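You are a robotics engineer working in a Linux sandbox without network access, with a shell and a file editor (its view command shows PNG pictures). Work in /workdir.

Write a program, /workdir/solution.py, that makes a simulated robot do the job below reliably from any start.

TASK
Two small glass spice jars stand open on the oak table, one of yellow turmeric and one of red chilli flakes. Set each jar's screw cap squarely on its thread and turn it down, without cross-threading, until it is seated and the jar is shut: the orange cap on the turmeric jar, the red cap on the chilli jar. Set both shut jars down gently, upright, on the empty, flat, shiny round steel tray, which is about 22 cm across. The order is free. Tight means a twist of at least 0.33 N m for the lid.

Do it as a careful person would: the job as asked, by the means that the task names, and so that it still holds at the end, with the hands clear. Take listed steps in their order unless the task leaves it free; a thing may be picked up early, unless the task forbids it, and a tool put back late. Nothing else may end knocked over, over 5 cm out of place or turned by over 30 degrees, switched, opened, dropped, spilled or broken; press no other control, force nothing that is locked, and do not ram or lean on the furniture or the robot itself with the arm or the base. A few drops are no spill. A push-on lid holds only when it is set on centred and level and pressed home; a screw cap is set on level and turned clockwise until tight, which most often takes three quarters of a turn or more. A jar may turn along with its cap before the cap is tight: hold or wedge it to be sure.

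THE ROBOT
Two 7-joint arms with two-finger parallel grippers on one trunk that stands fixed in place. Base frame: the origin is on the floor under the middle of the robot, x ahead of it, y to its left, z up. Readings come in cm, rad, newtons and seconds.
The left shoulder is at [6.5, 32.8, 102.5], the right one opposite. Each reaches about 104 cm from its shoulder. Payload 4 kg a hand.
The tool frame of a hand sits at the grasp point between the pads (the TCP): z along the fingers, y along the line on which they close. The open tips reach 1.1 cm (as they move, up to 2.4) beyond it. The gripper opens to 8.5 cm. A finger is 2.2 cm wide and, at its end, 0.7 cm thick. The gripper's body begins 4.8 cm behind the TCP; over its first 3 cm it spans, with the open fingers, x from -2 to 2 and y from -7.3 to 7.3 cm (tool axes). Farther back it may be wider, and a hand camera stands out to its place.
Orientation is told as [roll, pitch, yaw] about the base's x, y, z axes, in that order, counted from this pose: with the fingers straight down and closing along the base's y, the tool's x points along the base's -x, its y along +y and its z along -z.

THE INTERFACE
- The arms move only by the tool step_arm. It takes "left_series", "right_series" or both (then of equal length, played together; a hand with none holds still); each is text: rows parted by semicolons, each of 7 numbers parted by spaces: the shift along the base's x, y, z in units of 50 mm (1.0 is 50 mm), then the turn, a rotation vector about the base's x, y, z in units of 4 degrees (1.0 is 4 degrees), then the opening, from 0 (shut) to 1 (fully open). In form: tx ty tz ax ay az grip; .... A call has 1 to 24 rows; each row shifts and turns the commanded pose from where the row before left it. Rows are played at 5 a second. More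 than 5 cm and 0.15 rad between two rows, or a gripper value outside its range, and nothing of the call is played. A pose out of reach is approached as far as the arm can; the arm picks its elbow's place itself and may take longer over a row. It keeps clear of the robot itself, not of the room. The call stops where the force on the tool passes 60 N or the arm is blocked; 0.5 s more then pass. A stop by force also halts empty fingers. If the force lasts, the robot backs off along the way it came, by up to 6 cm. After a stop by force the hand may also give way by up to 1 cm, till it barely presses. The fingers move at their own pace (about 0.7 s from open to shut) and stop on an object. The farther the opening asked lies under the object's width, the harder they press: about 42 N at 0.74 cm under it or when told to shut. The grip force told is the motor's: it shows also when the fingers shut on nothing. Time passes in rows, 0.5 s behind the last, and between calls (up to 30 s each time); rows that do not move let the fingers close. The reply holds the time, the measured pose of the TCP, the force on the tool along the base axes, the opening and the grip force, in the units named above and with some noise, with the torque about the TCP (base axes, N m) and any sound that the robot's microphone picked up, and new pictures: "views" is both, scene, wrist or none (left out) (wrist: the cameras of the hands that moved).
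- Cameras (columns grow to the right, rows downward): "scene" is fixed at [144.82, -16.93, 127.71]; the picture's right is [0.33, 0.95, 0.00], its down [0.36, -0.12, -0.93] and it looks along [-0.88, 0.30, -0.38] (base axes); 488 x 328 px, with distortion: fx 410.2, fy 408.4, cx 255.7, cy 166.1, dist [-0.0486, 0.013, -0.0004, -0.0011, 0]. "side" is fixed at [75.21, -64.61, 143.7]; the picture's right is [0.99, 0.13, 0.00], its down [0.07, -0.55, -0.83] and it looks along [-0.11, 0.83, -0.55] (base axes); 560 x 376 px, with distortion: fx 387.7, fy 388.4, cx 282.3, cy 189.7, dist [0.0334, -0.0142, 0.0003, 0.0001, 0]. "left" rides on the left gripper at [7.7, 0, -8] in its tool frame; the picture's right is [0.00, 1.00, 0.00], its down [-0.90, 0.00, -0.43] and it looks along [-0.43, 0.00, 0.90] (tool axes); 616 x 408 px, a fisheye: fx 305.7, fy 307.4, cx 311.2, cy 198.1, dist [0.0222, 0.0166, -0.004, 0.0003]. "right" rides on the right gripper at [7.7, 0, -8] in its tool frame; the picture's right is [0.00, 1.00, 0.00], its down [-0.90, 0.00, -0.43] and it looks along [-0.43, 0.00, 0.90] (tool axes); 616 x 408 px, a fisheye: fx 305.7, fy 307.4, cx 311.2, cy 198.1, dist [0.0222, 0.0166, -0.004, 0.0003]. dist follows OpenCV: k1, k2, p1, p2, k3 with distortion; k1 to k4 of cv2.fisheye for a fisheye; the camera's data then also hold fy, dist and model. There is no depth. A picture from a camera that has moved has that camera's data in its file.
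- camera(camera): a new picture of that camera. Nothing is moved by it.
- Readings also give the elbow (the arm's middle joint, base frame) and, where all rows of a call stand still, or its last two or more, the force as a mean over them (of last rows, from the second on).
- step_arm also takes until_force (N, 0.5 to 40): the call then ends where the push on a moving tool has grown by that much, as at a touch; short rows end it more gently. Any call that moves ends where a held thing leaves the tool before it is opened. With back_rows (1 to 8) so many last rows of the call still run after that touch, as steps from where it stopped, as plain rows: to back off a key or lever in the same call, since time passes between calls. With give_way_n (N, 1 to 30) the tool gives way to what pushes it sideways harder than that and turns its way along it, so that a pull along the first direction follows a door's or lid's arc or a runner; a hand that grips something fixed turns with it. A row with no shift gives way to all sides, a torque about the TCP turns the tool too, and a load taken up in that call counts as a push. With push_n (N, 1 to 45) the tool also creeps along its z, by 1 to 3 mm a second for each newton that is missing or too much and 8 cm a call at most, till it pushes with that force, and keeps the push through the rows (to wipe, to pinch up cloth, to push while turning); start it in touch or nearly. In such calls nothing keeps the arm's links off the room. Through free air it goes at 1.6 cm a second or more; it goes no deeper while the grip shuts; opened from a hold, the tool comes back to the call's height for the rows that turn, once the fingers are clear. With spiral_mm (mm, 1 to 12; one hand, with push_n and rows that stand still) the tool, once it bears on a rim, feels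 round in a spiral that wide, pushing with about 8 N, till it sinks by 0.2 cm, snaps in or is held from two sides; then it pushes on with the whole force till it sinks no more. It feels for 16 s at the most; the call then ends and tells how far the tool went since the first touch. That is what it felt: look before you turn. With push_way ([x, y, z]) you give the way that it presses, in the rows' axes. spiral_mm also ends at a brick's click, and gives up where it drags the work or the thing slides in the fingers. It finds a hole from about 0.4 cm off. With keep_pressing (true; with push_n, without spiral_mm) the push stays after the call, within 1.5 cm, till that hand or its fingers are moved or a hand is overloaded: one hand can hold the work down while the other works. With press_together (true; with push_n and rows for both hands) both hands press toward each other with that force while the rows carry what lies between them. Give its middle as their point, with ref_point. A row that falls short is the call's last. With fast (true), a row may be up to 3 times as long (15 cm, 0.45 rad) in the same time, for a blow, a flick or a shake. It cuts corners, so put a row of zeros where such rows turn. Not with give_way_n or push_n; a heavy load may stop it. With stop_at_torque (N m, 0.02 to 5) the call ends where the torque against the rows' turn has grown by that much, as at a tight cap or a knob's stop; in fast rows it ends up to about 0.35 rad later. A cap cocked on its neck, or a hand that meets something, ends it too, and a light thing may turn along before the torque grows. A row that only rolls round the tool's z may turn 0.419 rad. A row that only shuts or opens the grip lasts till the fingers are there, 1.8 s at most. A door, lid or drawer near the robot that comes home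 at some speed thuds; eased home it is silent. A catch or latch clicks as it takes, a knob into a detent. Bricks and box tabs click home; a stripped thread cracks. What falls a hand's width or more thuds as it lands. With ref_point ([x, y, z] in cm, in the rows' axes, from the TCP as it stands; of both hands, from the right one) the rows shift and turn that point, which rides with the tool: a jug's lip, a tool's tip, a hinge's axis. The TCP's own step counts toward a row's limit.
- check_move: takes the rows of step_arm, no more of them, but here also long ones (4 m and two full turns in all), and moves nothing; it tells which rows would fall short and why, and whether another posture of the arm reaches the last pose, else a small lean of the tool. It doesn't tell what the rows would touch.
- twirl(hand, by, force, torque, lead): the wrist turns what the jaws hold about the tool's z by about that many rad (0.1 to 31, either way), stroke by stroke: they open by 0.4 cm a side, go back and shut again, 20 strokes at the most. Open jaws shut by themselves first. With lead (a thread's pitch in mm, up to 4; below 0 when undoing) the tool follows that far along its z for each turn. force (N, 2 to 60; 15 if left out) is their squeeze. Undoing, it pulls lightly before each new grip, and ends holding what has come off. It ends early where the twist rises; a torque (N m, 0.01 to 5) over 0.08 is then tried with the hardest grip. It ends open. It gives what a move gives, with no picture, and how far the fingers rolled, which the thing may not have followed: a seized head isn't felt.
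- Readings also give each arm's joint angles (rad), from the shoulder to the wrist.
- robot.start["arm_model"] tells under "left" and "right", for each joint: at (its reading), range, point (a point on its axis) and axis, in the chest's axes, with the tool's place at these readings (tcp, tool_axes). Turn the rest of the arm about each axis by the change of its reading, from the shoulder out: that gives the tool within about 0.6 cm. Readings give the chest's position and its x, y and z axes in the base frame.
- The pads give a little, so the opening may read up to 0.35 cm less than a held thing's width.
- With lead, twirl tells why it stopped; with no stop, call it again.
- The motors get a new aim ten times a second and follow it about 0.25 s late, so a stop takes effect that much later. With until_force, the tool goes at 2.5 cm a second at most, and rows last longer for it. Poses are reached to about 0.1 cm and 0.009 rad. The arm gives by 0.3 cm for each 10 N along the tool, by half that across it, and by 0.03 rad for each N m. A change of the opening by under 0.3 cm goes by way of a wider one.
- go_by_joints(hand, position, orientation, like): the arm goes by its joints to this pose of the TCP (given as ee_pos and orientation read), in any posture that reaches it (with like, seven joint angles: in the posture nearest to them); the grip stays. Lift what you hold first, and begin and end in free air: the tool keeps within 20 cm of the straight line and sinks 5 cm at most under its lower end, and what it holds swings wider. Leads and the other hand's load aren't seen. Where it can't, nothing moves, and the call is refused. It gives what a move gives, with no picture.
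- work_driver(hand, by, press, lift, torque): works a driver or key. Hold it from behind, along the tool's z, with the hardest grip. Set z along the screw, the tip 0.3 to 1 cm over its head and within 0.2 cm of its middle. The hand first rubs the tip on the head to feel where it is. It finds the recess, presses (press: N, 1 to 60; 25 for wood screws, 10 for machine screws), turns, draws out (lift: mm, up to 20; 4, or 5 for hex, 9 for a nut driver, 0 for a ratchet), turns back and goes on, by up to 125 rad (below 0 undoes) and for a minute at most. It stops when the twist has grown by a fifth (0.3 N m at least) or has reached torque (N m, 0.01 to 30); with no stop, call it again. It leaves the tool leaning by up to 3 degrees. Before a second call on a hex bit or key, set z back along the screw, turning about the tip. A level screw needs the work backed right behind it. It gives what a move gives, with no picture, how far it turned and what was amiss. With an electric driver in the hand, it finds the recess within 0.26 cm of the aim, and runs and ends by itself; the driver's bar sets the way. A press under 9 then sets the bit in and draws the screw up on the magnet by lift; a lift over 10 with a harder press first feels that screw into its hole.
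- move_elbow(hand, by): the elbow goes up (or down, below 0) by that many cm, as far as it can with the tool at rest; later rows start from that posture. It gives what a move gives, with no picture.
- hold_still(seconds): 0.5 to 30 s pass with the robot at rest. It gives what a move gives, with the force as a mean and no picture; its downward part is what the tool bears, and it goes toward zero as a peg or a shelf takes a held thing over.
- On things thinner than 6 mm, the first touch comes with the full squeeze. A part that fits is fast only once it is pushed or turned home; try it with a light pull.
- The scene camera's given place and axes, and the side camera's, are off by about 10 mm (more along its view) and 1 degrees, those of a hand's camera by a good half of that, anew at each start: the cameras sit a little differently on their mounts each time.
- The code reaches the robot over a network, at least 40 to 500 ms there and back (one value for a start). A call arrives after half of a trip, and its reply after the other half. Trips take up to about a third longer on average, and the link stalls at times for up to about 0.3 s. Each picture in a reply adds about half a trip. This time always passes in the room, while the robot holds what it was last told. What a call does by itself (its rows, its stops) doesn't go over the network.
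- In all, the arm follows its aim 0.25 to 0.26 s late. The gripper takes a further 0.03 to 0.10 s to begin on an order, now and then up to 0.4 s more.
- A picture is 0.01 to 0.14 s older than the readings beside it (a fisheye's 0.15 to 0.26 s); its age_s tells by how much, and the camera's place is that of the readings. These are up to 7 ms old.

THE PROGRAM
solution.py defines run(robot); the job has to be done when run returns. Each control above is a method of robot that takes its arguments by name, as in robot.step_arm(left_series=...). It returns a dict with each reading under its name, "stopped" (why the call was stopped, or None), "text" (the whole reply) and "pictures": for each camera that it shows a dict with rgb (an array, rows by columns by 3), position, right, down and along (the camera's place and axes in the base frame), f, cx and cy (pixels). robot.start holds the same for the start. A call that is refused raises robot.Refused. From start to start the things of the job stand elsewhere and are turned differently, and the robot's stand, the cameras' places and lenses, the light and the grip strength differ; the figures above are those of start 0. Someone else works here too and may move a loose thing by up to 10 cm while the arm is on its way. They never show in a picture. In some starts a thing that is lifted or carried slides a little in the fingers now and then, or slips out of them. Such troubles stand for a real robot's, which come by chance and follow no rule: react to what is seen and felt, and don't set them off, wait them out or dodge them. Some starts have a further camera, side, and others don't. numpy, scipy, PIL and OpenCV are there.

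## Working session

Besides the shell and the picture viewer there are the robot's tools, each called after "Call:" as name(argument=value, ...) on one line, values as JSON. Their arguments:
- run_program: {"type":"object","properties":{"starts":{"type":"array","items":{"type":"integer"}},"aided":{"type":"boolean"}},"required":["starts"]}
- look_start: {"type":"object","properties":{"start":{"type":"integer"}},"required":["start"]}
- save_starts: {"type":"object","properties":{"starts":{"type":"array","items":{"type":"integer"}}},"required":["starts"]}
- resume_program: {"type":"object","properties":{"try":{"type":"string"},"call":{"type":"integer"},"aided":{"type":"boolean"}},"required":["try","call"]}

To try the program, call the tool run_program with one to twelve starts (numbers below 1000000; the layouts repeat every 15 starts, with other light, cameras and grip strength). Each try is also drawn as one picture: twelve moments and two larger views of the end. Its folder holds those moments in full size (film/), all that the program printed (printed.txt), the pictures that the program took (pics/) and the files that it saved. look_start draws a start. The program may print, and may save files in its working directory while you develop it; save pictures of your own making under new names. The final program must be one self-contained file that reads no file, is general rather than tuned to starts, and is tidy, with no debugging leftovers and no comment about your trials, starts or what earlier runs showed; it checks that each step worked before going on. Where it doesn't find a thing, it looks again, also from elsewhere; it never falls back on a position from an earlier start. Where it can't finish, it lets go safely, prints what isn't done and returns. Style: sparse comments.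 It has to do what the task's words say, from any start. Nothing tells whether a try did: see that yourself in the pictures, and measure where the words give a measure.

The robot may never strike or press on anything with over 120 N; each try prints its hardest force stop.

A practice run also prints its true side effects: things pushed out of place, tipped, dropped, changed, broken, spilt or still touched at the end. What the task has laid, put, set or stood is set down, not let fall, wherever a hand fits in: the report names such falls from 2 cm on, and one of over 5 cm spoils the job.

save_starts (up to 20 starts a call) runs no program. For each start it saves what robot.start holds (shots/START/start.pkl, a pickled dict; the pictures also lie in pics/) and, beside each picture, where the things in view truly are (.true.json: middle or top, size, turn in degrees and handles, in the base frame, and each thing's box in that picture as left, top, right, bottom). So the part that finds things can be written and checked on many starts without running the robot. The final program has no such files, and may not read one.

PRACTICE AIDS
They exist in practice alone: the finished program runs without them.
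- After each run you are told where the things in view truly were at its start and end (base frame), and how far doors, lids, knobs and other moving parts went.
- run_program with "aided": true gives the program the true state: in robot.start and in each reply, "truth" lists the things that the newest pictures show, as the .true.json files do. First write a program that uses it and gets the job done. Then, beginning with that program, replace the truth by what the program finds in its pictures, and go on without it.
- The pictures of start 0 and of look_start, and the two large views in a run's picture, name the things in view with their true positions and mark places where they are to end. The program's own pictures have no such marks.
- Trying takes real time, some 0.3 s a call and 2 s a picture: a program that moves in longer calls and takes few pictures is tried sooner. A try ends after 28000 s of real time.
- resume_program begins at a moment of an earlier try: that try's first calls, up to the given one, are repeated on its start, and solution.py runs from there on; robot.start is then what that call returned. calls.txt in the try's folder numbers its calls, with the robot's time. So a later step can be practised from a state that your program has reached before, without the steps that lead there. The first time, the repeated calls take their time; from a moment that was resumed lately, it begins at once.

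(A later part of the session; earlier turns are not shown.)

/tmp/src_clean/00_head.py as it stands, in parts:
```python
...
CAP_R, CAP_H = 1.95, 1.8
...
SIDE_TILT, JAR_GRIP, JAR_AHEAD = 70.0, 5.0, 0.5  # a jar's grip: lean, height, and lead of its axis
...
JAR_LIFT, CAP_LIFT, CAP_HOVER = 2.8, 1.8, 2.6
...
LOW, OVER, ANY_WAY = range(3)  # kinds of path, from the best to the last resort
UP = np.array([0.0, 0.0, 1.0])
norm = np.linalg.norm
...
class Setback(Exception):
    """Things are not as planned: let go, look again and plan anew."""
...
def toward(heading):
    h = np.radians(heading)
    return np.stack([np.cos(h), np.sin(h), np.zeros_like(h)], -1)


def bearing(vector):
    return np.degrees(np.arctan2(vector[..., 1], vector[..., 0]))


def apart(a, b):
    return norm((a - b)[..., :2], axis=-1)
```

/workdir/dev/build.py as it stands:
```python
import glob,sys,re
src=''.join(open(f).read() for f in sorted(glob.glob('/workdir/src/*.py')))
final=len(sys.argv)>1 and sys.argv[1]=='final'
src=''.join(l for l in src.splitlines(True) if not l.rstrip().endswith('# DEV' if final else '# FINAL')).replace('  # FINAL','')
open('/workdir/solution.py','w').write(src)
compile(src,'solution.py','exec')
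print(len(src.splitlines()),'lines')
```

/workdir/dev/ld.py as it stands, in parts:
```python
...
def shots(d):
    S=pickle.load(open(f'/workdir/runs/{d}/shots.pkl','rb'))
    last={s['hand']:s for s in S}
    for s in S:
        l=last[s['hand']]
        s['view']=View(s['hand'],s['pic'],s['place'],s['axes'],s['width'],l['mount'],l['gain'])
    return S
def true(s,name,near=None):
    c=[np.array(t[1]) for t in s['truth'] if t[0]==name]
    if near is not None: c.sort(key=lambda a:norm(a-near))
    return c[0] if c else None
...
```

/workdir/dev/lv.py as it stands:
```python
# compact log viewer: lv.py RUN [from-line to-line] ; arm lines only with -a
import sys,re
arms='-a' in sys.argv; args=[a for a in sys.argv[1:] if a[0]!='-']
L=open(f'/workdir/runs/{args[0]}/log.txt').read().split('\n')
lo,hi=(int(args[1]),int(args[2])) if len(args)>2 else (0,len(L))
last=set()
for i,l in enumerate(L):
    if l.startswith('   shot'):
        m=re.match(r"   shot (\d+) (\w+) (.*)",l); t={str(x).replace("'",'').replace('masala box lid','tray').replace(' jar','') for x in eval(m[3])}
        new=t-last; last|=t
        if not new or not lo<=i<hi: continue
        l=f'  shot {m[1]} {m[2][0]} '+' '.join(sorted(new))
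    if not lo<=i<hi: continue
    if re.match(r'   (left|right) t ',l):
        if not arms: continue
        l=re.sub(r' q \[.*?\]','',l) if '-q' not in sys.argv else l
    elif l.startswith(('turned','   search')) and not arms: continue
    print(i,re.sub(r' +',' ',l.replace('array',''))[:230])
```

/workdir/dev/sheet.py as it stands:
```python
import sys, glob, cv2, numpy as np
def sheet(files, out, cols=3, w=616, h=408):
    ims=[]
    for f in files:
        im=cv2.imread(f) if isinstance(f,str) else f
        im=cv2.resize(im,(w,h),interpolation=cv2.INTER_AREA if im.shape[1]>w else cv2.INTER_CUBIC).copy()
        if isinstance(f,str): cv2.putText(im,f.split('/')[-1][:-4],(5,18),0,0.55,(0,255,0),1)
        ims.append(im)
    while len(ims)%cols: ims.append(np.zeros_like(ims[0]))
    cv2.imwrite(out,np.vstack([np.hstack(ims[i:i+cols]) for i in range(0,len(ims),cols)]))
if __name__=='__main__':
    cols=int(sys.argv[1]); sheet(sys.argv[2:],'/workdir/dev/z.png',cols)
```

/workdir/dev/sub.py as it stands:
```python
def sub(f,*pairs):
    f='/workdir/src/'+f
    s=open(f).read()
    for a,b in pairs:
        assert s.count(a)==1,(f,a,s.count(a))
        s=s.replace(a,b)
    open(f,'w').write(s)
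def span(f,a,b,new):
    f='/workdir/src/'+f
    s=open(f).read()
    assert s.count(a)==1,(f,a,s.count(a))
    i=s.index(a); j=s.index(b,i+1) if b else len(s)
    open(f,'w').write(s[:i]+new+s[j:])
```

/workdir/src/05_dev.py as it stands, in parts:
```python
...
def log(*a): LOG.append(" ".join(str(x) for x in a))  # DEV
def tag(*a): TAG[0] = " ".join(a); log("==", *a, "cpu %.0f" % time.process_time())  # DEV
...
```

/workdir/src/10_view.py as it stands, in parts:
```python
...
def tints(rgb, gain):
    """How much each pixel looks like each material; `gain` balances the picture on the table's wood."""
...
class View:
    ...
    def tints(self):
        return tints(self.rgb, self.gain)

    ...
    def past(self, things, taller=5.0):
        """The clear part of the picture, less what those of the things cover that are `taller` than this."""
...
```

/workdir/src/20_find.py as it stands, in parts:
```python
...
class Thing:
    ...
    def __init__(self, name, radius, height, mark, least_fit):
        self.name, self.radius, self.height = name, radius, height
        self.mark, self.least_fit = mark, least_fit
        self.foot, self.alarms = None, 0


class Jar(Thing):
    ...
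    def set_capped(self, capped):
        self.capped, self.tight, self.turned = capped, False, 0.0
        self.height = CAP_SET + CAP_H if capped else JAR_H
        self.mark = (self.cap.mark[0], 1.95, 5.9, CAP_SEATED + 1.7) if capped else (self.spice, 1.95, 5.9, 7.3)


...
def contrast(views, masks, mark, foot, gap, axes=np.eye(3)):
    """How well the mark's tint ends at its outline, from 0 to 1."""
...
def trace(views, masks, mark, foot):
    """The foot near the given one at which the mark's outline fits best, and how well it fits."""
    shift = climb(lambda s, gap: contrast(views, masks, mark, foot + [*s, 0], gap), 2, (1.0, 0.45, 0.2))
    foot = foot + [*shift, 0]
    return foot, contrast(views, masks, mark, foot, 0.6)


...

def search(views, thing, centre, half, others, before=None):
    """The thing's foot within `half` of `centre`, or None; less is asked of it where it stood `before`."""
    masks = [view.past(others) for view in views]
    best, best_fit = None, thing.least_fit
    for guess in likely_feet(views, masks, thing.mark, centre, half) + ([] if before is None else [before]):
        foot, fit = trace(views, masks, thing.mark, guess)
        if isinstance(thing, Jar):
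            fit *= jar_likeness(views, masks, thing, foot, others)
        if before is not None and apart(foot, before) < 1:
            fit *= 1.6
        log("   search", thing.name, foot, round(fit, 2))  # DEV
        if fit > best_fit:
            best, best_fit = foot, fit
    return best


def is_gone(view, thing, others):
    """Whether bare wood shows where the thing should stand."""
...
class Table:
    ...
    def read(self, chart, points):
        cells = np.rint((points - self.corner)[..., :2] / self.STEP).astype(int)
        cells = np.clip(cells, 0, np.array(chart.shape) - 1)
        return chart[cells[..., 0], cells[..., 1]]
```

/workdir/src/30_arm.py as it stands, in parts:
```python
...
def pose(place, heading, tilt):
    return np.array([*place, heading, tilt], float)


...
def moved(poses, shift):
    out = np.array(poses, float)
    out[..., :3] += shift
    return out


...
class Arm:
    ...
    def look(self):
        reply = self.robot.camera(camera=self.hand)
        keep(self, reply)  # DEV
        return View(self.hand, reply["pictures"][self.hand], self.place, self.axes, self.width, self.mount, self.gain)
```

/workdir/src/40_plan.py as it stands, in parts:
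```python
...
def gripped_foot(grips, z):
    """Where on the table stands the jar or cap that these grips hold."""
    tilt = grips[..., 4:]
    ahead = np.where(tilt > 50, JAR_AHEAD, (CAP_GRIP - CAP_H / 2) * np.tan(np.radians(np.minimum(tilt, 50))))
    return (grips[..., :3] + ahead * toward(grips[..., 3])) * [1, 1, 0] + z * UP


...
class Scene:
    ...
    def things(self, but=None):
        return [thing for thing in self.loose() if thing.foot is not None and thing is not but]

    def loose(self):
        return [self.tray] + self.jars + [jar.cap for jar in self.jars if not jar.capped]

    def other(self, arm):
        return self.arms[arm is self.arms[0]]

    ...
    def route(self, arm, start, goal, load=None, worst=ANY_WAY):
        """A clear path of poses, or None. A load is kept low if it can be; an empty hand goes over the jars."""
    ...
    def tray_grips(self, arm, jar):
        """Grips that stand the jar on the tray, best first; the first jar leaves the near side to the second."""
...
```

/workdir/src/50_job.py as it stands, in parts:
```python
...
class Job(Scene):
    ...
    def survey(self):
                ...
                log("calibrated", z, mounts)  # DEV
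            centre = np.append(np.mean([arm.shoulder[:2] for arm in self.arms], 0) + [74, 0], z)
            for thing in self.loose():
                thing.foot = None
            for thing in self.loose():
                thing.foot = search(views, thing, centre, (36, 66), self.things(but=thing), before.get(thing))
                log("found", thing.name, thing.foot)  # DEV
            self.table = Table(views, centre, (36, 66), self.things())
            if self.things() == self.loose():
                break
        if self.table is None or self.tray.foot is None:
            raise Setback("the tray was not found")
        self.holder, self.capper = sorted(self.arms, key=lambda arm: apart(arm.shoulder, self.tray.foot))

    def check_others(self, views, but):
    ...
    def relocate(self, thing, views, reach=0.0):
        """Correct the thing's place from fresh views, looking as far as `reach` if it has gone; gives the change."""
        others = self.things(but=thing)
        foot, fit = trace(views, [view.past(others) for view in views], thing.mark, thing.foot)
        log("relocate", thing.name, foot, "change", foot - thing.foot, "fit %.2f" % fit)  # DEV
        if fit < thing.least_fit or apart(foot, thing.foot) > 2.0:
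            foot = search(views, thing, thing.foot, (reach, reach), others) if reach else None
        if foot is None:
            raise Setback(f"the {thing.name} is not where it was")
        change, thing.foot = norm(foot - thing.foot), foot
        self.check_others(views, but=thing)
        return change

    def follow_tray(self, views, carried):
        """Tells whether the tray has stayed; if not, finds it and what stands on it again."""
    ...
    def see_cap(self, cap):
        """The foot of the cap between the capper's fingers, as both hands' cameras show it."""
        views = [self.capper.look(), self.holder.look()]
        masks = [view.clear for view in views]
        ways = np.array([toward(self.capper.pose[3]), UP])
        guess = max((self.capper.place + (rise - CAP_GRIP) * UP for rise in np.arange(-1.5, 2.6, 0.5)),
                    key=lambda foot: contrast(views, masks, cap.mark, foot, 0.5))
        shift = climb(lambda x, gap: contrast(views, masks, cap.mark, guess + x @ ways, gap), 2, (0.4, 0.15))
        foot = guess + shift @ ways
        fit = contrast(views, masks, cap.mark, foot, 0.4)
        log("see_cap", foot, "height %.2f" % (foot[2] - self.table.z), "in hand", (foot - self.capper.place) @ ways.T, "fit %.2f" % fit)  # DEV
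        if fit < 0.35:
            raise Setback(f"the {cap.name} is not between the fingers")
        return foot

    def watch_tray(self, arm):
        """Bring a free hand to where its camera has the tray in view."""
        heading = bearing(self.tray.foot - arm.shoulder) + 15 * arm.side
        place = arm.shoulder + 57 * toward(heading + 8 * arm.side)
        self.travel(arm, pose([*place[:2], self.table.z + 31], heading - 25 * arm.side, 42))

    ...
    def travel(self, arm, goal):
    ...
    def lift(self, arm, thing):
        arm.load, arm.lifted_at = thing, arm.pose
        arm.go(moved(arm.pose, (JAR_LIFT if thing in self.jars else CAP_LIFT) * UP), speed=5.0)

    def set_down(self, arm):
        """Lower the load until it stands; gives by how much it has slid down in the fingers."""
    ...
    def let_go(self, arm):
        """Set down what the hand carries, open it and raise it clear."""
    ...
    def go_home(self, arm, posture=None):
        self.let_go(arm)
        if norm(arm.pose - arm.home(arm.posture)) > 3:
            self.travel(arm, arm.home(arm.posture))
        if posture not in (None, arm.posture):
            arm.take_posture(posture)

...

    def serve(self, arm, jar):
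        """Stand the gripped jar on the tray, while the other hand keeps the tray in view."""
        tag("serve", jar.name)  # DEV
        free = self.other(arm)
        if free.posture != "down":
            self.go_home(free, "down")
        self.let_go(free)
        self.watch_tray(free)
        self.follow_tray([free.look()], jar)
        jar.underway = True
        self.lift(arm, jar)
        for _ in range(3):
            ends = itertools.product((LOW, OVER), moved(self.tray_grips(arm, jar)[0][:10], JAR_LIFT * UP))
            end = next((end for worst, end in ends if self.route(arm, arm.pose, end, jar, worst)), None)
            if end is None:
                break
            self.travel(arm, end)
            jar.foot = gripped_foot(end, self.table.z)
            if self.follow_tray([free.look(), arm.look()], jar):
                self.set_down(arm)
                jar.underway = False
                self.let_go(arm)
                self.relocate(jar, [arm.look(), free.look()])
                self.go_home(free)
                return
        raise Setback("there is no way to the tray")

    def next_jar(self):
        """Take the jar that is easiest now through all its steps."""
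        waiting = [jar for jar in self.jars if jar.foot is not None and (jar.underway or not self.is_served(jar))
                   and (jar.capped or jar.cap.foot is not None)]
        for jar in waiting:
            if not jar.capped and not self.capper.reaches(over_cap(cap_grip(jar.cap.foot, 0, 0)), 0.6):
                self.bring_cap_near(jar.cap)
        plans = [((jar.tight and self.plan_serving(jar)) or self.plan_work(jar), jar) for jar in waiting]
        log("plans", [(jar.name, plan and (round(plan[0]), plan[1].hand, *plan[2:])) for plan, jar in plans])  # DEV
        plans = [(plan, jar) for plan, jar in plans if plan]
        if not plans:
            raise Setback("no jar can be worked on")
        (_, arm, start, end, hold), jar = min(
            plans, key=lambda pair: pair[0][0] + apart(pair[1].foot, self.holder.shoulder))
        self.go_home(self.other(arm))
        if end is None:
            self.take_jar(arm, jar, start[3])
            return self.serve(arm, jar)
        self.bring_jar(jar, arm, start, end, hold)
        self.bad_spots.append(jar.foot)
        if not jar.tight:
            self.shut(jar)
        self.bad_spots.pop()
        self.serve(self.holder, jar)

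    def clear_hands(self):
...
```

```bash
cd /workdir && cat > /tmp/e8.py <<'EOF'
exec(open('dev/sub.py').read())
span('50_job.py', "    def serve(self, arm, jar):", "    def next_jar(self):", '''    def serve(self, arm, jar, kinds):
        """Stand the gripped jar on the tray by one of these kinds of path, while the other hand watches the tray."""
        tag("serve", jar.name)  # DEV
        free = self.other(arm)
        if free.posture != "down":
            self.go_home(free, "down")
        self.let_go(free)
        self.watch_tray(free)
        self.follow_tray([free.look()], jar)
        for kind in kinds:
            start = arm.pose if arm.load else moved(arm.pose, JAR_LIFT * UP)
            ends = moved(self.tray_grips(arm, jar)[0][:10], JAR_LIFT * UP)
            end = next((end for end in ends if self.route(arm, start, end, jar, kind)), None)
            if end is None:
                self.go_home(free)
                continue
            if not arm.load:
                self.lift(arm, jar)
            jar.underway = True
            self.travel(arm, end)
            jar.foot = gripped_foot(end, self.table.z)
            if self.follow_tray([free.look(), arm.look()], jar):
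                self.set_down(arm)
                jar.underway = False
                self.let_go(arm)
                self.relocate(jar, [arm.look(), free.look()])
                self.go_home(free)
                return
        raise Setback(f"the {arm.hand} hand has no way to the tray")

''')
sub('50_job.py', ("            return self.serve(arm, jar)\n","            return self.serve(arm, jar, (LOW, LOW, OVER))\n"),
("        self.serve(self.holder, jar)\n","        self.serve(self.holder, jar, (LOW, LOW))\n"),
("        if fit < 0.35:\n","        if fit < 0.22 or self.capper.width < CAP_R:\n"),
("        if fit < thing.least_fit or apart(foot, thing.foot) > 2.0:\n","        if vouched(fit, foot, thing.foot) < thing.least_fit or apart(foot, thing.foot) > 2.0:\n"))
sub('20_find.py', ("""def search(views, thing, centre, half, others, before=None):
    \"\"\"The thing's foot within `half` of `centre`, or None; less is asked of it where it stood `before`.\"\"\"
""","""def vouched(fit, foot, before):
    \"\"\"A fit counts for more where the thing stood before.\"\"\"
    return 1.7 * fit if before is not None and apart(foot, before) < 1 else fit


def search(views, thing, centre, half, others, before=None):
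    \"\"\"The thing's foot within `half` of `centre`, or None.\"\"\"
"""),
("""        if before is not None and apart(foot, before) < 1:
            fit *= 1.6
""","""        fit = vouched(fit, foot, before)
"""))
EOF
python3 /tmp/e8.py && python3 dev/build.py; grep -n "def check_others" -B2 -A34 src/50_job.py
```

```text
1394 lines
54-        self.holder, self.capper = sorted(self.arms, key=lambda arm: apart(arm.shoulder, self.tray.foot))
55-
56:    def check_others(self, views, but):
57-        """Notice if someone has moved a thing; a thing that keeps raising the alarm is only hard to see."""
58-        for thing in self.things(but):
59-            held = any(thing is arm.load for arm in self.arms)
60-            if not held and thing.alarms < 3 and any(is_gone(view, thing, self.things(thing)) for view in views):
61-                thing.alarms += 1
62-                raise Setback(f"the {thing.name} has been moved")
63-
64-    def relocate(self, thing, views, reach=0.0):
65-        """Correct the thing's place from fresh views, looking as far as `reach` if it has gone; gives the change."""
66-        others = self.things(but=thing)
67-        foot, fit = trace(views, [view.past(others) for view in views], thing.mark, thing.foot)
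68-        log("relocate", thing.name, foot, "change", foot - thing.foot, "fit %.2f" % fit)  # DEV
69-        if vouched(fit, foot, thing.foot) < thing.least_fit or apart(foot, thing.foot) > 2.0:
70-            foot = search(views, thing, thing.foot, (reach, reach), others) if reach else None
71-        if foot is None:
72-            raise Setback(f"the {thing.name} is not where it was")
73-        change, thing.foot = norm(foot - thing.foot), foot
74-        self.check_others(views, but=thing)
75-        return change
76-
77-    def follow_tray(self, views, carried):
78-        """Tells whether the tray has stayed; if not, finds it and what stands on it again."""
79-        served = [jar for jar in self.jars if self.is_served(jar) and jar is not carried]
80-        if self.relocate(self.tray, views, reach=14) < 1.5:
81-            return True
82-        for jar in served:
83-            self.relocate(jar, views, reach=14)
84-        return False
85-
86-    def see_cap(self, cap):
87-        """The foot of the cap between the capper's fingers, as both hands' cameras show it."""
88-        views = [self.capper.look(), self.holder.look()]
89-        masks = [view.clear for view in views]
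90-        ways = np.array([toward(self.capper.pose[3]), UP])
```

```bash
cd /workdir && cat > /tmp/e9.py <<'EOF'
exec(open('dev/sub.py').read())
span('50_job.py', "    def check_others(self, views, but):", "    def follow_tray(self, views, carried):", '''    def miss(self, thing):
        """Call for a new survey, unless that has found the thing unmoved twice: then it is only hard to see."""
        thing.misses += 1
        if thing.misses <= 2:
            raise Setback(f"the {thing.name} is not where it was")

    def check_others(self, views, but):
        for thing in self.things(but):
            held = any(thing is arm.load for arm in self.arms)
            if not held and any(is_gone(view, thing, self.things(thing)) for view in views):
                self.miss(thing)

    def relocate(self, thing, views, reach=0.0):
        """Correct the thing's place from fresh views, looking as far as `reach` if it has gone; gives the change."""
        others = self.things(but=thing)
        foot, fit = trace(views, [view.past(others) for view in views], thing.mark, thing.foot)
        log("relocate", thing.name, foot, "change", foot - thing.foot, "fit %.2f" % fit)  # DEV
        if vouched(fit, foot, thing.foot) < thing.least_fit or apart(foot, thing.foot) > 2.0:
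            foot = search(views, thing, thing.foot, (reach, reach), others) if reach else None
        if foot is None:
            self.miss(thing)
            foot = thing.foot
        change, thing.foot = norm(foot - thing.foot), foot
        self.check_others(views, but=thing)
        return change

''')
sub('50_job.py', ("""            if self.things() == self.loose():
                break
""","""            if self.things() == self.loose():
                break
        for thing, foot in before.items():
            if thing.foot is None or apart(thing.foot, foot) > 1.5:
                thing.misses = 0
"""))
sub('20_find.py', ("self.foot, self.alarms = None, 0","self.foot, self.misses = None, 0"))
EOF
python3 /tmp/e9.py && python3 dev/build.py; grep -n alarms src/*.py
```

```text
1402 lines
```

Call:
run_program(starts=[48,38,53,52,54,55,56,57,58,59,63,68], aided=true)

```text
start 48: the program ran to its end; ended at 372 s after 213 calls; force stops 0; side effects: none; picture: runs/021_start48/film.png
truly, at the start (base frame, cm): turmeric jar middle [79.6, 25.7, 90.0], turned 112.0 degrees; chilli jar middle [81.3, 2.9, 90.0], turned 70.0 degrees; masala box lid middle [62.2, -15.4, 85.6], turned 171.0 degrees; lid middle [63.0, 6.0, 85.9], turned -90.0 degrees; lid middle [63.0, 20.0, 85.9], turned -90.0 degrees
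truly, at the end (base frame, cm): turmeric jar middle [60.2, -10.7, 90.2], turned 98.0 degrees; chilli jar middle [65.4, -20.3, 90.2], turned 58.0 degrees; masala box lid middle [62.2, -15.4, 85.6], turned 171.0 degrees; lid middle [65.4, -20.3, 94.7], turned 63.0 degrees; lid middle [60.2, -10.7, 94.7], turned -4.0 degrees; wooden tikki presser middle [88.0, -33.5, 90.8], turned -90.0 degrees
chilli jar turned 264 twist 0.51
turmeric jar turned 314 twist 0.46

start 38: the program ran to its end; ended at 481 s after 248 calls; force stops 0; side effects: none; picture: runs/021_start38/film.png
truly, at the start (base frame, cm): turmeric jar middle [63.8, 27.9, 90.0], turned 99.0 degrees; chilli jar middle [66.8, 4.1, 90.0], turned 18.0 degrees; masala box lid middle [78.9, -16.6, 85.6], turned 88.0 degrees; lid middle [73.0, 11.0, 85.9], turned -90.0 degrees
truly, at the end (base frame, cm): turmeric jar middle [84.0, -13.8, 90.2], turned 92.0 degrees; chilli jar middle [76.2, -16.8, 90.2], turned -2.0 degrees; masala box lid middle [78.9, -16.6, 85.6], turned 88.0 degrees; lid middle [76.2, -16.8, 94.7], turned 104.0 degrees
turmeric jar turned 265 twist 0.53
Trying again: the right hand has no way to the tray
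chilli jar turned 262 twist 0.47

start 53: the program ran to its end; ended at 523 s after 250 calls; force stops 0; side effects: none; picture: runs/021_start53/film.png
truly, at the start (base frame, cm): turmeric jar middle [63.8, 27.9, 90.0], turned 99.0 degrees; chilli jar middle [66.8, 4.1, 90.0], turned 18.0 degrees; masala box lid middle [78.9, -16.6, 85.6], turned 88.0 degrees; lid middle [73.0, 25.0, 85.9], turned -90.0 degrees; lid middle [73.0, 11.0, 85.9], turned -90.0 degrees
truly, at the end (base frame, cm): turmeric jar middle [84.7, -16.3, 90.2], turned 84.0 degrees; chilli jar middle [76.6, -15.3, 90.2], turned 0.0 degrees; masala box lid middle [78.9, -16.6, 85.6], turned 88.0 degrees; lid middle [76.6, -15.3, 94.7], turned 102.0 degrees
turmeric jar turned 272 twist 0.49
Trying again: the right hand has no way to the tray
chilli jar turned 264 twist 0.52

start 52: the program ran to its end; ended at 398 s after 221 calls; force stops 0; side effects: none; picture: runs/021_start52/film.png
truly, at the start (base frame, cm): turmeric jar middle [62.0, 23.9, 90.0], turned 30.0 degrees; chilli jar middle [77.9, 23.4, 90.0], turned -58.0 degrees; masala box lid middle [66.3, -31.3, 85.6], turned 77.0 degrees; lid middle [68.0, 1.0, 85.9], turned -90.0 degrees; lid middle [68.0, 15.0, 85.9], turned -90.0 degrees
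truly, at the end (base frame, cm): turmeric jar middle [69.5, -36.2, 90.2], turned -18.0 degrees; chilli jar middle [64.6, -29.9, 90.2], turned -111.0 degrees; masala box lid middle [66.3, -31.3, 85.6], turned 77.0 degrees; lid middle [64.6, -29.9, 94.7], turned 87.0 degrees; lid middle [69.5, -36.2, 94.7], turned 68.0 degrees
turmeric jar turned 264 twist 0.45
chilli jar turned 262 twist 0.45

start 54: the program ran to its end; ended at 408 s after 218 calls; force stops 0; side effects: none; picture: runs/021_start54/film.png
truly, at the start (base frame, cm): turmeric jar middle [79.7, 40.3, 90.0], turned 40.0 degrees; chilli jar middle [80.6, 13.6, 90.0], turned 171.0 degrees; masala box lid middle [68.9, -24.3, 85.6], turned -166.0 degrees; lid middle [68.0, 25.0, 85.9], turned -90.0 degrees; lid middle [68.0, 11.0, 85.9], turned -90.0 degrees
truly, at the end (base frame, cm): turmeric jar middle [66.3, -24.7, 90.2], turned -23.0 degrees; chilli jar middle [72.1, -29.2, 90.2], turned 132.0 degrees; masala box lid middle [68.9, -24.3, 85.6], turned -166.0 degrees; lid middle [66.3, -24.7, 94.7], turned -17.0 degrees; lid middle [72.1, -29.2, 94.7], turned 3.0 degrees
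chilli jar turned 263 twist 0.52
turmeric jar turned 265 twist 0.53

start 55: the program ran to its end; ended at 487 s after 260 calls; force stops 0; side effects: dabba lid was pushed out of place; picture: runs/021_start55/film.png
truly, at the start (base frame, cm): turmeric jar middle [93.2, 2.2, 90.0], turned -101.0 degrees; chilli jar middle [86.8, -18.0, 90.0], turned -77.0 degrees; masala box lid middle [67.1, -16.7, 85.6], turned -78.0 degrees; lid middle [68.0, 20.0, 85.9], turned -90.0 degrees; lid middle [68.0, 6.0, 85.9], turned -90.0 degrees
truly, at the end (base frame, cm): turmeric jar middle [73.9, -39.8, 90.2], turned -140.0 degrees; chilli jar middle [69.0, -34.1, 90.2], turned -91.0 degrees; masala box lid middle [71.3, -34.9, 85.6], turned -88.0 degrees; lid middle [69.0, -34.1, 94.7], turned 57.0 degrees; lid middle [73.9, -39.8, 94.7], turned 6.0 degrees
Trying again: the turmeric jar touched something on its way
turmeric jar turned 265 twist 0.52
Trying again: the tray is not where it was
chilli jar turned 263 twist 0.45

start 56: the program ran to its end; ended at 441 s after 214 calls; force stops 0; side effects: none; picture: runs/021_start56/film.png
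truly, at the start (base frame, cm): turmeric jar middle [79.1, 26.4, 90.0], turned -134.0 degrees; chilli jar middle [67.3, 24.1, 90.0], turned 41.0 degrees; masala box lid middle [74.8, -18.9, 85.6], turned -108.0 degrees; lid middle [63.0, 1.0, 85.9], turned -90.0 degrees; lid middle [63.0, 15.0, 85.9], turned -90.0 degrees
truly, at the end (base frame, cm): turmeric jar middle [72.4, -14.4, 90.2], turned -153.0 degrees; chilli jar middle [77.7, -23.8, 90.2], turned -7.0 degrees; masala box lid middle [74.8, -18.9, 85.6], turned -108.0 degrees; lid middle [77.7, -23.8, 94.7], turned 45.0 degrees; lid middle [72.4, -14.4, 94.7], turned -15.0 degrees; wooden tikki presser middle [88.0, -38.5, 90.8], turned -90.0 degrees
chilli jar turned 271 twist 0.46
turmeric jar turned 266 twist 0.47

start 57: the program ran to its end; ended at 462 s after 250 calls; force stops 0; side effects: none; picture: runs/021_start57/film.png
truly, at the start (base frame, cm): turmeric jar middle [72.9, -7.9, 90.0], turned 100.0 degrees; chilli jar middle [85.8, 12.6, 90.0], turned 72.0 degrees; masala box lid middle [68.5, -32.5, 85.6], turned 15.0 degrees; lid middle [68.0, 15.0, 85.9], turned -90.0 degrees; lid middle [68.0, 1.0, 85.9], turned -90.0 degrees
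truly, at the end (base frame, cm): turmeric jar middle [71.7, -37.4, 90.2], turned 72.0 degrees; chilli jar middle [65.4, -32.7, 90.2], turned 16.0 degrees; masala box lid middle [68.5, -32.5, 85.6], turned 15.0 degrees; lid middle [65.4, -32.7, 94.7], turned 46.0 degrees; lid middle [71.7, -37.4, 94.7], turned 63.0 degrees
turmeric jar turned 265 twist 0.49
chilli jar turned 263 twist 0.50
Trying again: the chilli jar touched something on its way
Trying again: the chilli jar touched something on its way

start 58: the program ran to its end; ended at 503 s after 265 calls; force stops 0; side effects: none; picture: runs/021_start58/film.png
truly, at the start (base frame, cm): turmeric jar middle [87.0, 27.4, 90.0], turned 138.0 degrees; chilli jar middle [87.7, 7.6, 90.0], turned -60.0 degrees; masala box lid middle [77.4, -10.4, 85.6], turned -97.0 degrees; lid middle [73.0, 6.0, 85.9], turned -90.0 degrees
truly, at the end (base frame, cm): turmeric jar middle [73.2, -14.0, 90.2], turned 99.0 degrees; chilli jar middle [80.7, -16.0, 90.2], turned -69.0 degrees; masala box lid middle [77.6, -11.2, 85.6], turned -96.0 degrees; lid middle [73.2, -14.0, 94.7], turned 43.0 degrees; lid middle [80.7, -16.0, 94.7], turned 65.0 degrees
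chilli jar turned 261 twist 0.45
Trying again: the turmeric jar has slid in the fingers
turmeric jar turned 264 twist 0.49
Trying again: the turmeric jar touched something on its way

start 59: the program ran to its end; ended at 553 s after 236 calls; force stops 0; side effects: none; picture: runs/021_start59/film.png
truly, at the start (base frame, cm): turmeric jar middle [86.7, 14.2, 90.0], turned 170.0 degrees; chilli jar middle [80.0, 22.9, 90.0], turned 27.0 degrees; masala box lid middle [69.9, -32.2, 85.6], turned -4.0 degrees; lid middle [68.0, 15.0, 85.9], turned -90.0 degrees; lid middle [68.0, 1.0, 85.9], turned -90.0 degrees
truly, at the end (base frame, cm): turmeric jar middle [73.3, -37.1, 90.2], turned 132.0 degrees; chilli jar middle [67.2, -32.5, 90.2], turned -24.0 degrees; masala box lid middle [69.9, -32.2, 85.6], turned -4.0 degrees; lid middle [67.2, -32.5, 94.7], turned 72.0 degrees; lid middle [73.3, -37.1, 94.7], turned 42.0 degrees
turmeric jar turned 265 twist 0.47
chilli jar turned 263 twist 0.45
Trying again: the chilli jar touched something on its way

start 63: the program ran to its end; ended at 422 s after 206 calls; force stops 0; side effects: none; picture: runs/021_start63/film.png
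truly, at the start (base frame, cm): turmeric jar middle [79.6, 25.7, 90.0], turned 112.0 degrees; chilli jar middle [81.3, 2.9, 90.0], turned 70.0 degrees; masala box lid middle [62.2, -15.4, 85.6], turned 171.0 degrees; lid middle [63.0, 20.0, 85.9], turned -90.0 degrees; lid middle [63.0, 6.0, 85.9], turned -90.0 degrees
truly, at the end (base frame, cm): turmeric jar middle [59.8, -10.8, 90.2], turned 96.0 degrees; chilli jar middle [65.5, -20.4, 90.2], turned 58.0 degrees; masala box lid middle [62.2, -15.4, 85.6], turned 171.0 degrees; lid middle [65.5, -20.4, 94.7], turned 65.0 degrees; lid middle [59.8, -10.8, 94.7], turned -16.0 degrees
chilli jar turned 261 twist 0.49
turmeric jar turned 267 twist 0.51

start 68: the program ran to its end; ended at 536 s after 249 calls; force stops 0; side effects: none; picture: runs/021_start68/film.png
truly, at the start (base frame, cm): turmeric jar middle [63.8, 27.9, 90.0], turned 99.0 degrees; chilli jar middle [66.8, 4.1, 90.0], turned 18.0 degrees; masala box lid middle [78.9, -16.6, 85.6], turned 88.0 degrees; lid middle [73.0, 25.0, 85.9], turned -90.0 degrees; lid middle [73.0, 11.0, 85.9], turned -90.0 degrees
truly, at the end (base frame, cm): turmeric jar middle [81.7, -21.4, 90.2], turned 54.0 degrees; chilli jar middle [74.7, -19.5, 90.2], turned -3.0 degrees; masala box lid middle [78.9, -16.6, 85.6], turned 88.0 degrees; lid middle [74.7, -19.5, 94.7], turned 82.0 degrees; lid middle [81.7, -21.4, 94.7], turned 17.0 degrees
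turmeric jar turned 271 twist 0.49
Trying again: the right hand has no way to the tray
chilli jar turned 268 twist 0.48
```

```bash
cd /workdir && python3 dev/lv.py 021_start55 -a | grep -v "search\|turned" | cut -c1-200 | awk '/== serve turm/{f=1} f' | head -24; python3 dev/lv.py 021_start55 | grep -v "found" | cut -c1-330 | sed -n 3,60p
```

```text
202 == serve turmeric jar cpu 14
203  left t 191.1 [62.25 2.15 95.77 31.43 -0.11] F [-0.1 0. -0.3] T [0.01 0.01 0. ] w 6.02 0.0 
204  left t 192.7 [ 62.28 2.19 101.77 31.43 -0.11] F [ 0. 0.4 -0.8] T [ 0.01 -0.04 -0.01] w 6.02 0.1 
205  left t 197.2 [ 60.67 17.38 116.04 -49.33 42. ] F [ 0.8 -0.1 0.5] T [0.01 0. 0. ] w 6.02 0.1 
207 relocate tray [ 67.09 -17.15 85.08] change [ 0.01 -0.45 0. ] fit 0.45
208  right t 199.6 [61.41 1.7 92.78 32.17 69.9 ] F [-0.1 0.7 -1.4] T [-0.01 0.02 0. ] w 4.2 40.5 
209  right t 210.2 [ 69.44 -21.97 92.93 10.3 70.19] F [ 0.4 0.5 -1.6] T [0.01 0.03 0.02] w 4.2 40.0 
210  shot 25 l (lid, [70.2, -21.8, 94.8], 26.0, 1) (tray, [71.2, -34.9, 85.6], -88.0, 0) (turmeric, [70.2, -21.8, 90.3], -120.0, 1)
212 relocate tray [ 65.29 -16.46 85.08] change [-1.8 0.69 0. ] fit -0.00
216 SETBACK the tray is not where it was
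217  right t 212.4 [ 69.43 -21.95 92.6 10.22 70.59] F [ 0.5 -0.6 0.2] T [ 0.01 -0.01 -0.01] w 4.2 40.4 stopped in row 4 (right hand): the force on the tool changed by as much as was asked; the command
218 touched at 2.52
219  left t 215.7 [ 55.03 41.63 117.9 0.05 42.11] F [-0.4 0.9 -0.7] T [ 0.02 0. -0.01] w 6.02 0.1 
220  right t 217.3 [ 69.4 -21.93 92.6 10.36 70.02] F [ 0.8 -0.1 0.5] T [0. 0.04 0.03] w 8.46 0.0 
221  right t 219.6 [ 67.43 -22.35 103.57 10.36 70.02] F [-0.3 -0.7 -0.6] T [0.01 0. 0.03] w 8.46 0.1 
222  right t 222.6 [ 63.64 -41.4 111.5 -0.12 70.19] F [ 0.2 -0.1 -1. ] T [ 0. -0.01 0.01] w 8.46 0.0 
223 == survey cpu 14
224  left t 224.1 [ 54.95 33.47 118.06 -0.04 42.11] F [-0.9 1.1 0.3] T [-0.03 -0.02 -0.01] w 6.02 0.1 
225  shot 27 l (lid, [70.1, -21.8, 94.5], 26.0, 0) (turmeric, [70.1, -21.8, 90.0], -120.0, 0)
226  left t 226.5 [ 58.09 16.98 115.03 -20.2 41.71] F [-0.8 0.9 0.4] T [ 0. -0.01 0.01] w 6.02 0.0 
228  left t 229.2 [ 59.93 22.06 107.89 -65.01 20. ] F [ 0. -0.2 -0.5] T [0.03 0. 0.01] w 6.02 0.0 
230  left t 233.7 [ 63.02 27.97 108.03 50.28 15.13] F [0.3 0. 0.1] T [ 0.03 0. -0.02] w 6.02 0.1 
232  left t 236.7 [ 54.98 41.65 118.17 0.02 42. ] F [0.5 0.1 0.6] T [-0.02 -0.03 0.03] w 6.02 0.1 
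233  right t 241.1 [ 54.65 -41.45 117.99 0.09 42.11] F [0.1 0.2 0.6] T [ 0. -0.02 -0.02] w 8.46 0.0 
23 calibrated 85.08446029895454 {'left': ([ 0.27, -0.09, -0.82, -0.03, 0.01, -0. ]), 'right': ([-0.56, -0.23, 0.49, -0. , 0. , -0. ])}
46 plans [('turmeric jar', (29, 'right', ([92.5 , 1.88, 90.08, 22.15, 70. ]), ([61.44, 1.78, 90.08, 32.3 , 70. ]), ([61.44, 1.78, 90.08, 32.3 , 70. ]))), ('chilli jar', (43, 'right', ([ 86.13, -18.16, 90.08, 10.77, 70. ]), ([61.39, 1
47 == take_jar turmeric jar cpu 11
52 relocate turmeric jar [92.88 2.02 85.08] change [-0.09 -0.05 0. ] fit 0.58
55 relocate turmeric jar [92.93 2.03 85.08] change [0.05 0.01 0. ] fit 0.50
58 == carry turmeric jar cpu 11
62 SETBACK the turmeric jar touched something on its way
64 touched at 2.83
68 plans [('turmeric jar', (28, 'right', ([91.37, 1.51, 90.08, 22.2 , 70. ]), ([61.44, 1.78, 90.08, 32.3 , 70. ]), ([61.44, 1.78, 90.08, 32.3 , 70. ]))), ('chilli jar', (43, 'right', ([ 86.13, -18.16, 90.08, 10.77, 70. ]), ([61.39, 1
69 == take_jar turmeric jar cpu 13
72  shot 11 r (turmeric, [92.0, 1.8, 90.0], -104.0, 0)
73 relocate turmeric jar [91.71 1.66 85.08] change [-0.12 -0.04 0. ] fit 0.59
76 relocate turmeric jar [91.72 1.66 85.08] change [ 0.01 -0. 0. ] fit 0.52
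79 == carry turmeric jar cpu 13
83  shot 14 l (turmeric, [62.2, 2.1, 93.0], -94.0, 0)
86 touched at -0.02
89 == find_mouth turmeric jar cpu 13
91  shot 16 l (turmeric, [62.2, 2.2, 90.0], -94.0, 0)
92 mouth [62.15 1.96 85.08] change [ 0.28 -0.05 0. ] fit 0.49
93 == take_cap orange cap cpu 13
96 relocate orange cap [68.08 19.75 85.08] change [ 0.1 -0.08 0. ] fit 0.91
99 == put_cap_on orange cap cpu 13
103  shot 18 l (lid, [62.0, 2.1, 97.4], -46.0, 0)
104  shot 19 r (lid, [62.0, 2.1, 97.5], -46.0, 0)
105 see_cap [61.89 2.01 96.59] height 11.51 in hand [-0.25 -2.56] fit 0.67
108 cap height -0.07
109  shot 20 l (lid, [62.1, 2.2, 94.8], -46.0, 0) (turmeric, [62.1, 2.2, 90.0], -94.0, 0)
111 see_cap [62.09 2.13 93.83] height 8.75 in hand [-0.19 -2.64] fit 0.58
112 == tighten turmeric jar cpu 14
199  shot 22 l (lid, [62.2, 2.2, 94.5], 52.0, 0)
201 see_cap [62.2 2.12 93.59] height 8.50 in hand [-0.03 -2.21] fit 0.63
202 == serve turmeric jar cpu 14
207 relocate tray [ 67.09 -17.15 85.08] change [ 0.01 -0.45 0. ] fit 0.45
210  shot 25 l (lid, [70.2, -21.8, 94.8], 26.0, 1) (tray, [71.2, -34.9, 85.6], -88.0, 0) (turmeric, [70.2, -21.8, 90.3], -120.0, 1)
212 relocate tray [ 65.29 -16.46 85.08] change [-1.8 0.69 0. ] fit -0.00
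216 SETBACK the tray is not where it was
218 touched at 2.52
223 == survey cpu 14
225  shot 27 l (lid, [70.1, -21.8, 94.5], 26.0, 0) (turmeric, [70.1, -21.8, 90.0], -120.0, 0)
265 plans [('turmeric jar', (-4, 'right', ([ 69.46, -21.93, 90.08, 10.25, 70. ]), None, None)), ('chilli jar', (55, 'right', ([ 86.18, -17.89, 90.08, -19.23, 70. ]), ([63.39, 15.87, 90.08, 20.4 , 70. ]), ([63.39, 15.87, 90.08, 20.4 , 
266 == take_jar turmeric jar cpu 20
271 relocate turmeric jar [ 69.88 -21.86 85.08] change [-0.07 -0.02 0. ] fit 0.77
274 relocate turmeric jar [ 69.87 -21.88 85.08] change [-0.01 -0.02 0. ] fit 0.60
277 == serve turmeric jar cpu 20
279  shot 37 l (lid, [70.1, -21.9, 94.5], 25.0, 0) (turmeric, [70.1, -21.9, 90.0], -121.0, 0)
280 relocate tray [ 71.09 -35.21 85.08] change [-0.17 -0.21 0. ] fit 0.34
283  shot 38 l (lid, [73.7, -39.9, 96.8], 6.0, 2) (turmeric, [73.8, -39.9, 92.3], -140.0, 2)
284  shot 39 r (turmeric, [73.9, -39.8, 92.4], -140.0, 2)
285 relocate tray [ 71.46 -35.63 85.08] change [ 0.37 -0.41 0. ] fit 0.55
287 touched at 0.71
290  shot 40 r (lid, [73.9, -39.8, 94.7], 6.0, 0) (tray, [71.3, -34.9, 85.6], -88.0, 0) (turmeric, [73.9, -39.8, 90.2], -140.0, 0)
292 relocate turmeric jar [ 73.86 -39.96 85.08] change [ 0.08 -0.14 0. ] fit 0.74
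294 plans [('chilli jar', (48, 'right', ([ 86.16, -18.14, 90.08, 10.77, 70. ]), ([63.39, 15.87, 90.08, 20.4 , 70. ]), ([63.39, 15.87, 90.08, 20.4 , 70. ])))]
295 == take_jar chilli jar cpu 22
299 relocate chilli jar [ 86.44 -18.11 85.08] change [-0.21 -0.06 0. ] fit 0.52
302 relocate chilli jar [ 86.51 -18.11 85.08] change [ 0.07 -0. 0. ] fit 0.54
305 == carry chilli jar cpu 22
309  shot 45 l (chilli, [64.1, 16.1, 92.7], -60.0, 0)
```

View /workdir/runs/021_start55/film.png

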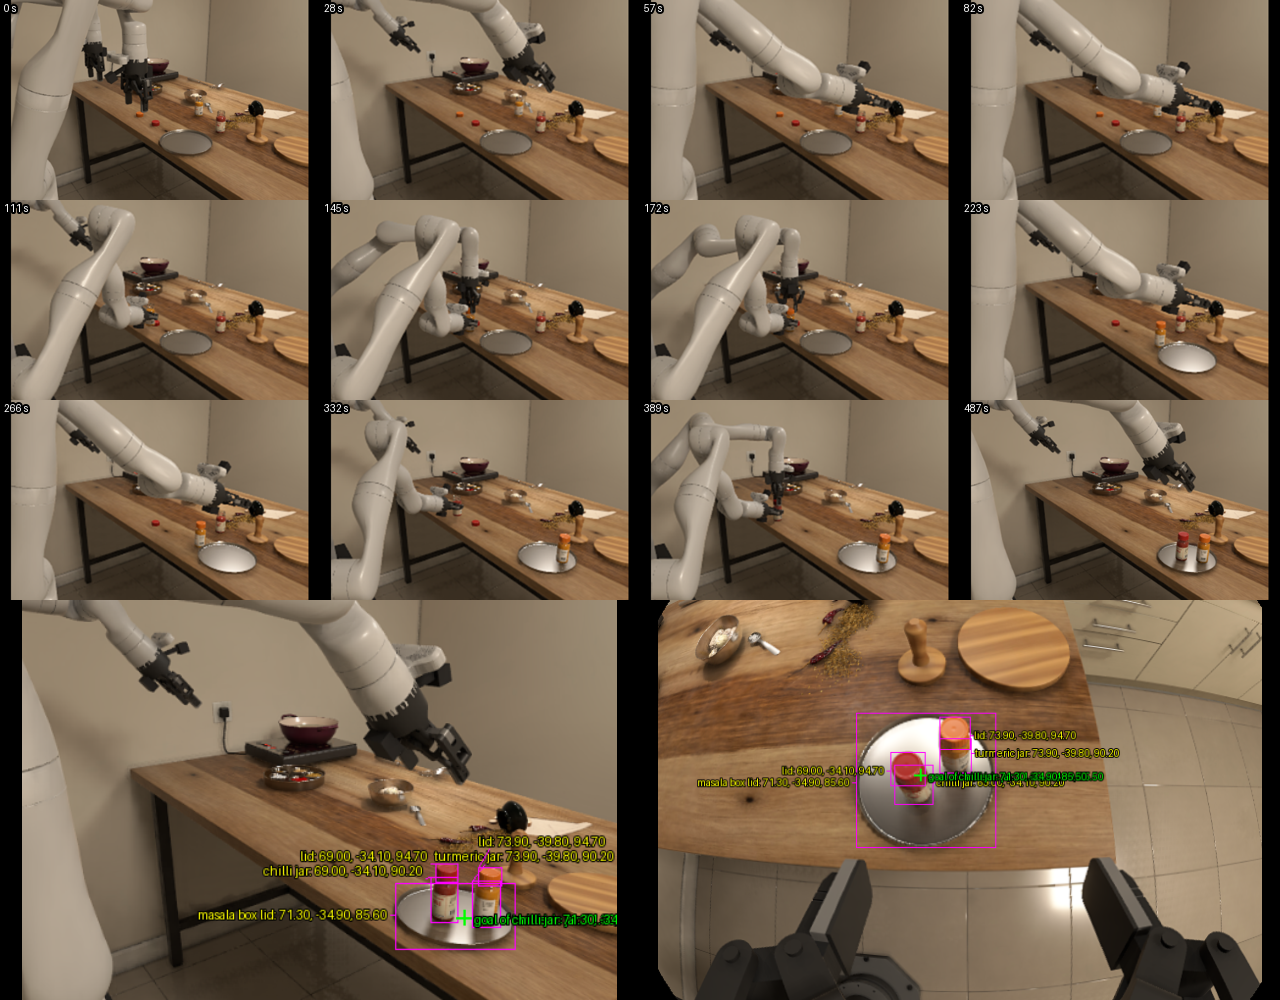

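```bash
cd /workdir && cat > /tmp/s1.py <<'EOF'
exec(open('dev/ld.py').read())
import os,re
rows=[]
for d in sorted(os.listdir('runs')):
    if not os.path.exists(f'runs/{d}/shots.pkl') or d[:3]<'015' or d[:3]=='016': continue
    try: S=shots(d)
    except Exception as e: continue
    L=open(f'runs/{d}/log.txt').read()
    z=float(re.search(r'calibrated ([\d.]+)',L)[1])
    for i,s in enumerate(S):
        if not s['tag'].startswith(('carry','serve')) or not 3.9<s['width']<4.5 or s['axes'][2,2]<-0.5: continue
        name=s['tag'][6:]; t=true(s,name)
        if t is None: continue
        jar=Jar('turmeric','yellow','orange') if 'tur' in name else Jar('chilli','red','red')
        jar.set_capped(s['tag'].startswith('serve'))
        v=s['view']; h=bearing(np.cross(UP,s['axes'][:,1])); p=pose(s['place'],h,70)
        foot=gripped_foot(p,p[2]-JAR_GRIP); tr=p[2]-t[2]-(z-85); ax=(t-foot)@toward(h)
        out=[]
        for mark in (jar.mark,)+(((jar.mark[0],1.9,8.7,10.3),) if jar.capped else ((jar.spice,1.95,3,7.3),)):
            ss=np.arange(-1,4,0.2); sc=[contrast([v],[v.clear],mark,foot-k*UP,0.3) for k in ss]
            out+=[ss[np.argmax(sc)]-tr,max(sc)]
        rows.append([jar.capped,'tur' in name,tr,ax,*out])
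        if abs(out[0])>0.6 or tr>1: print(d,i,s['tag'],np.array(rows[-1]))
R=np.array(rows,float)
for c in (0,1):
    for t in (0,1):
        r=R[(R[:,0]==c)&(R[:,1]==t)][:,2:]; print(c,t,len(r),'mean',r.mean(0),'sd',r.std(0),'min',r.min(0),'max',r.max(0))
EOF
python3 /tmp/s1.py | tail -30
cat > /tmp/s2.py <<'EOF'
import re,glob,numpy as np
for f in sorted(glob.glob('runs/01[5789]*/log.txt')+glob.glob('runs/02*/log.txt')):
    L=open(f).read().split('\n')
    for i,l in enumerate(L):
        if 'touched something' in l:
            P=[]
            for k in L[i-4:i]:
                m=re.match(r'\s+(left|right) t ([\d.]+) \[(.*?)\].* F \[(.*?)\]',k)
                if m: P.append((float(m[2]),np.array(m[3].split(),float),m[4]))
            t=[k for k in L[i:i+8] if k.startswith('touched at')]
            print(f[5:16],'dt %.1f dist %.1f'%(P[-1][0]-P[-2][0],np.linalg.norm(P[-1][1][:2]-P[-2][1][:2])),P[-2][2],'|',P[-1][2],t)
EOF
python3 /tmp/s2.py
```

```text
015_start30 22 serve turmeric jar [ 1.    1.    0.12  0.48 -1.12  0.22 -0.32  0.24]
015_start31 22 serve turmeric jar [ 1.    1.    0.03  0.2   3.77  0.17 -0.23  0.22]
017_start32 49 serve turmeric jar [ 1.    1.    0.08  0.3   2.72  0.2  -0.28  0.25]
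019_start33 24 carry chilli jar [ 0.    0.    0.32  0.33 -1.32  0.23 -0.32  0.17]
021_start52 31 carry chilli jar [ 0.    0.   -0.1   0.49 -0.7   0.28 -0.7   0.2 ]
021_start55 26 serve turmeric jar [ 1.    1.    2.55  0.28 -0.15  0.47 -0.15  0.59]
021_start58 32 carry turmeric jar [ 0.    1.    2.54  0.52 -0.14  0.26 -0.14  0.26]
0 0 55 mean [ 0.04  0.31 -0.32  0.33 -0.15  0.19] sd [0.12 0.12 0.19 0.07 0.63 0.03] min [-0.15  0.11 -1.32  0.21 -0.7   0.13] max [ 0.63  0.68 -0.09  0.53  3.01  0.27]
0 1 41 mean [ 0.07  0.34 -0.31  0.29 -0.19  0.2 ] sd [0.42 0.15 0.13 0.05 0.39 0.04] min [-0.22 -0.01 -0.55  0.17 -0.51  0.11] max [2.54 0.62 0.03 0.44 1.68 0.28]
1 0 49 mean [ 0.09  0.3  -0.06  0.51  0.03  0.57] sd [0.15 0.14 0.15 0.08 0.68 0.11] min [-0.08  0.1  -0.59  0.28 -0.59  0.27] max [0.73 0.67 0.31 0.62 3.3  0.72]
1 1 49 mean [ 0.11  0.32  0.03  0.39 -0.18  0.49] sd [0.37 0.15 0.71 0.1  0.13 0.12] min [-0.21 -0.18 -1.12  0.17 -0.53  0.19] max [2.55 0.57 3.77 0.59 0.13 0.75]
015_start25 dt 2.4 dist 3.4 -0.7  0.8 -1.4 | -0.2  0.6 -1.3 ['touched at 2.88']
015_start25 dt 3.4 dist 5.6 -0.2 -0.2 -0.7 | -0.1 -0.4  0.2 ['touched at 2.68']
015_start26 dt 3.6 dist 6.0 -0.2  1.2 -1.4 |  1.1 -0.8  0.2 ['touched at 2.86']
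015_start29 dt 3.6 dist 6.1 -0.2  0.  -0.8 |  0.6 -0.4  0.4 ['touched at 2.94']
017_start32 dt 2.6 dist 3.7  0.6 -0.7 -1.6 | -0.1  0.4  0.  ['touched at 2.76']
017_start32 dt 1.9 dist 1.7 -0.6  1.  -1.1 |  0.3 -0.2  0.2 ['touched at 2.76']
017_start33 dt 1.0 dist 0.1  0.1 -0.4  1.2 | -0.4 -1.   1.3 ['touched at 2.72']
017_start33 dt 1.0 dist 0.1 -0.6 -0.5  0.3 |  0.8 -0.3 -1.2 ['touched at 2.92']
018_start33 dt 1.0 dist 0.1  1.8 -1.   1.5 | -0.9 -0.2  1.6 ['touched at 2.84']
018_start33 dt 2.7 dist 4.3  0.1 -0.3 -1.5 |  0.4 -0.4  0.3 ['touched at 3.03']
019_start33 dt 2.0 dist 2.4  0.5  0.3 -2.  | -0.3  0.   0.1 ['touched at 2.90']
019_start33 dt 1.9 dist 2.2 -0.4  0.1  0.  |  0.1 -0.7  0.8 ['touched at 2.74']
021_start55 dt 1.4 dist 1.1  0.1  0.7 -2.4 |  0.2  0.5 -0.6 ['touched at 2.83']
021_start57 dt 0.9 dist 0.1 0.  0.3 2.5 |  0.8 -1.3  0.2 ['touched at 2.93']
021_start57 dt 1.0 dist 0.1 0.8 0.  1.1 | -0.7 -1.6  1.5 ['touched at 2.99']
021_start58 dt 14.1 dist 32.8 -0.3  0.  -1.9 | -0.1 -0.4 -2.3 ['touched at 2.44']
021_start59 dt 1.4 dist 0.2 -0.1 -0.5  1.4 |  0.8 -0.9  0.6 ['touched at 3.02']
```

```bash
cd /workdir && cat > /tmp/v3.py <<'EOF'
exec(open('dev/ld.py').read())
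ims=[];ts=[]
for d,i,t in (('015_start30',22,'orange'),('017_start32',49,'orange'),('021_start55',26,'orange'),('019_start33',24,'red'),('021_start52',31,'red'),('021_start58',32,'yellow')):
    v=shots(d)[i]['view']
    ims.append(v.rgb[90:,205:415,::-1]); ts.append(cv2.cvtColor((v.tints[t]*v.clear*255).astype(np.uint8),cv2.COLOR_GRAY2BGR)[90:,205:415])
cv2.imwrite('/tmp/a.png',np.vstack([np.hstack(ims),np.hstack(ts)]))
EOF
python3 /tmp/v3.py
```

```text
(no output)
```

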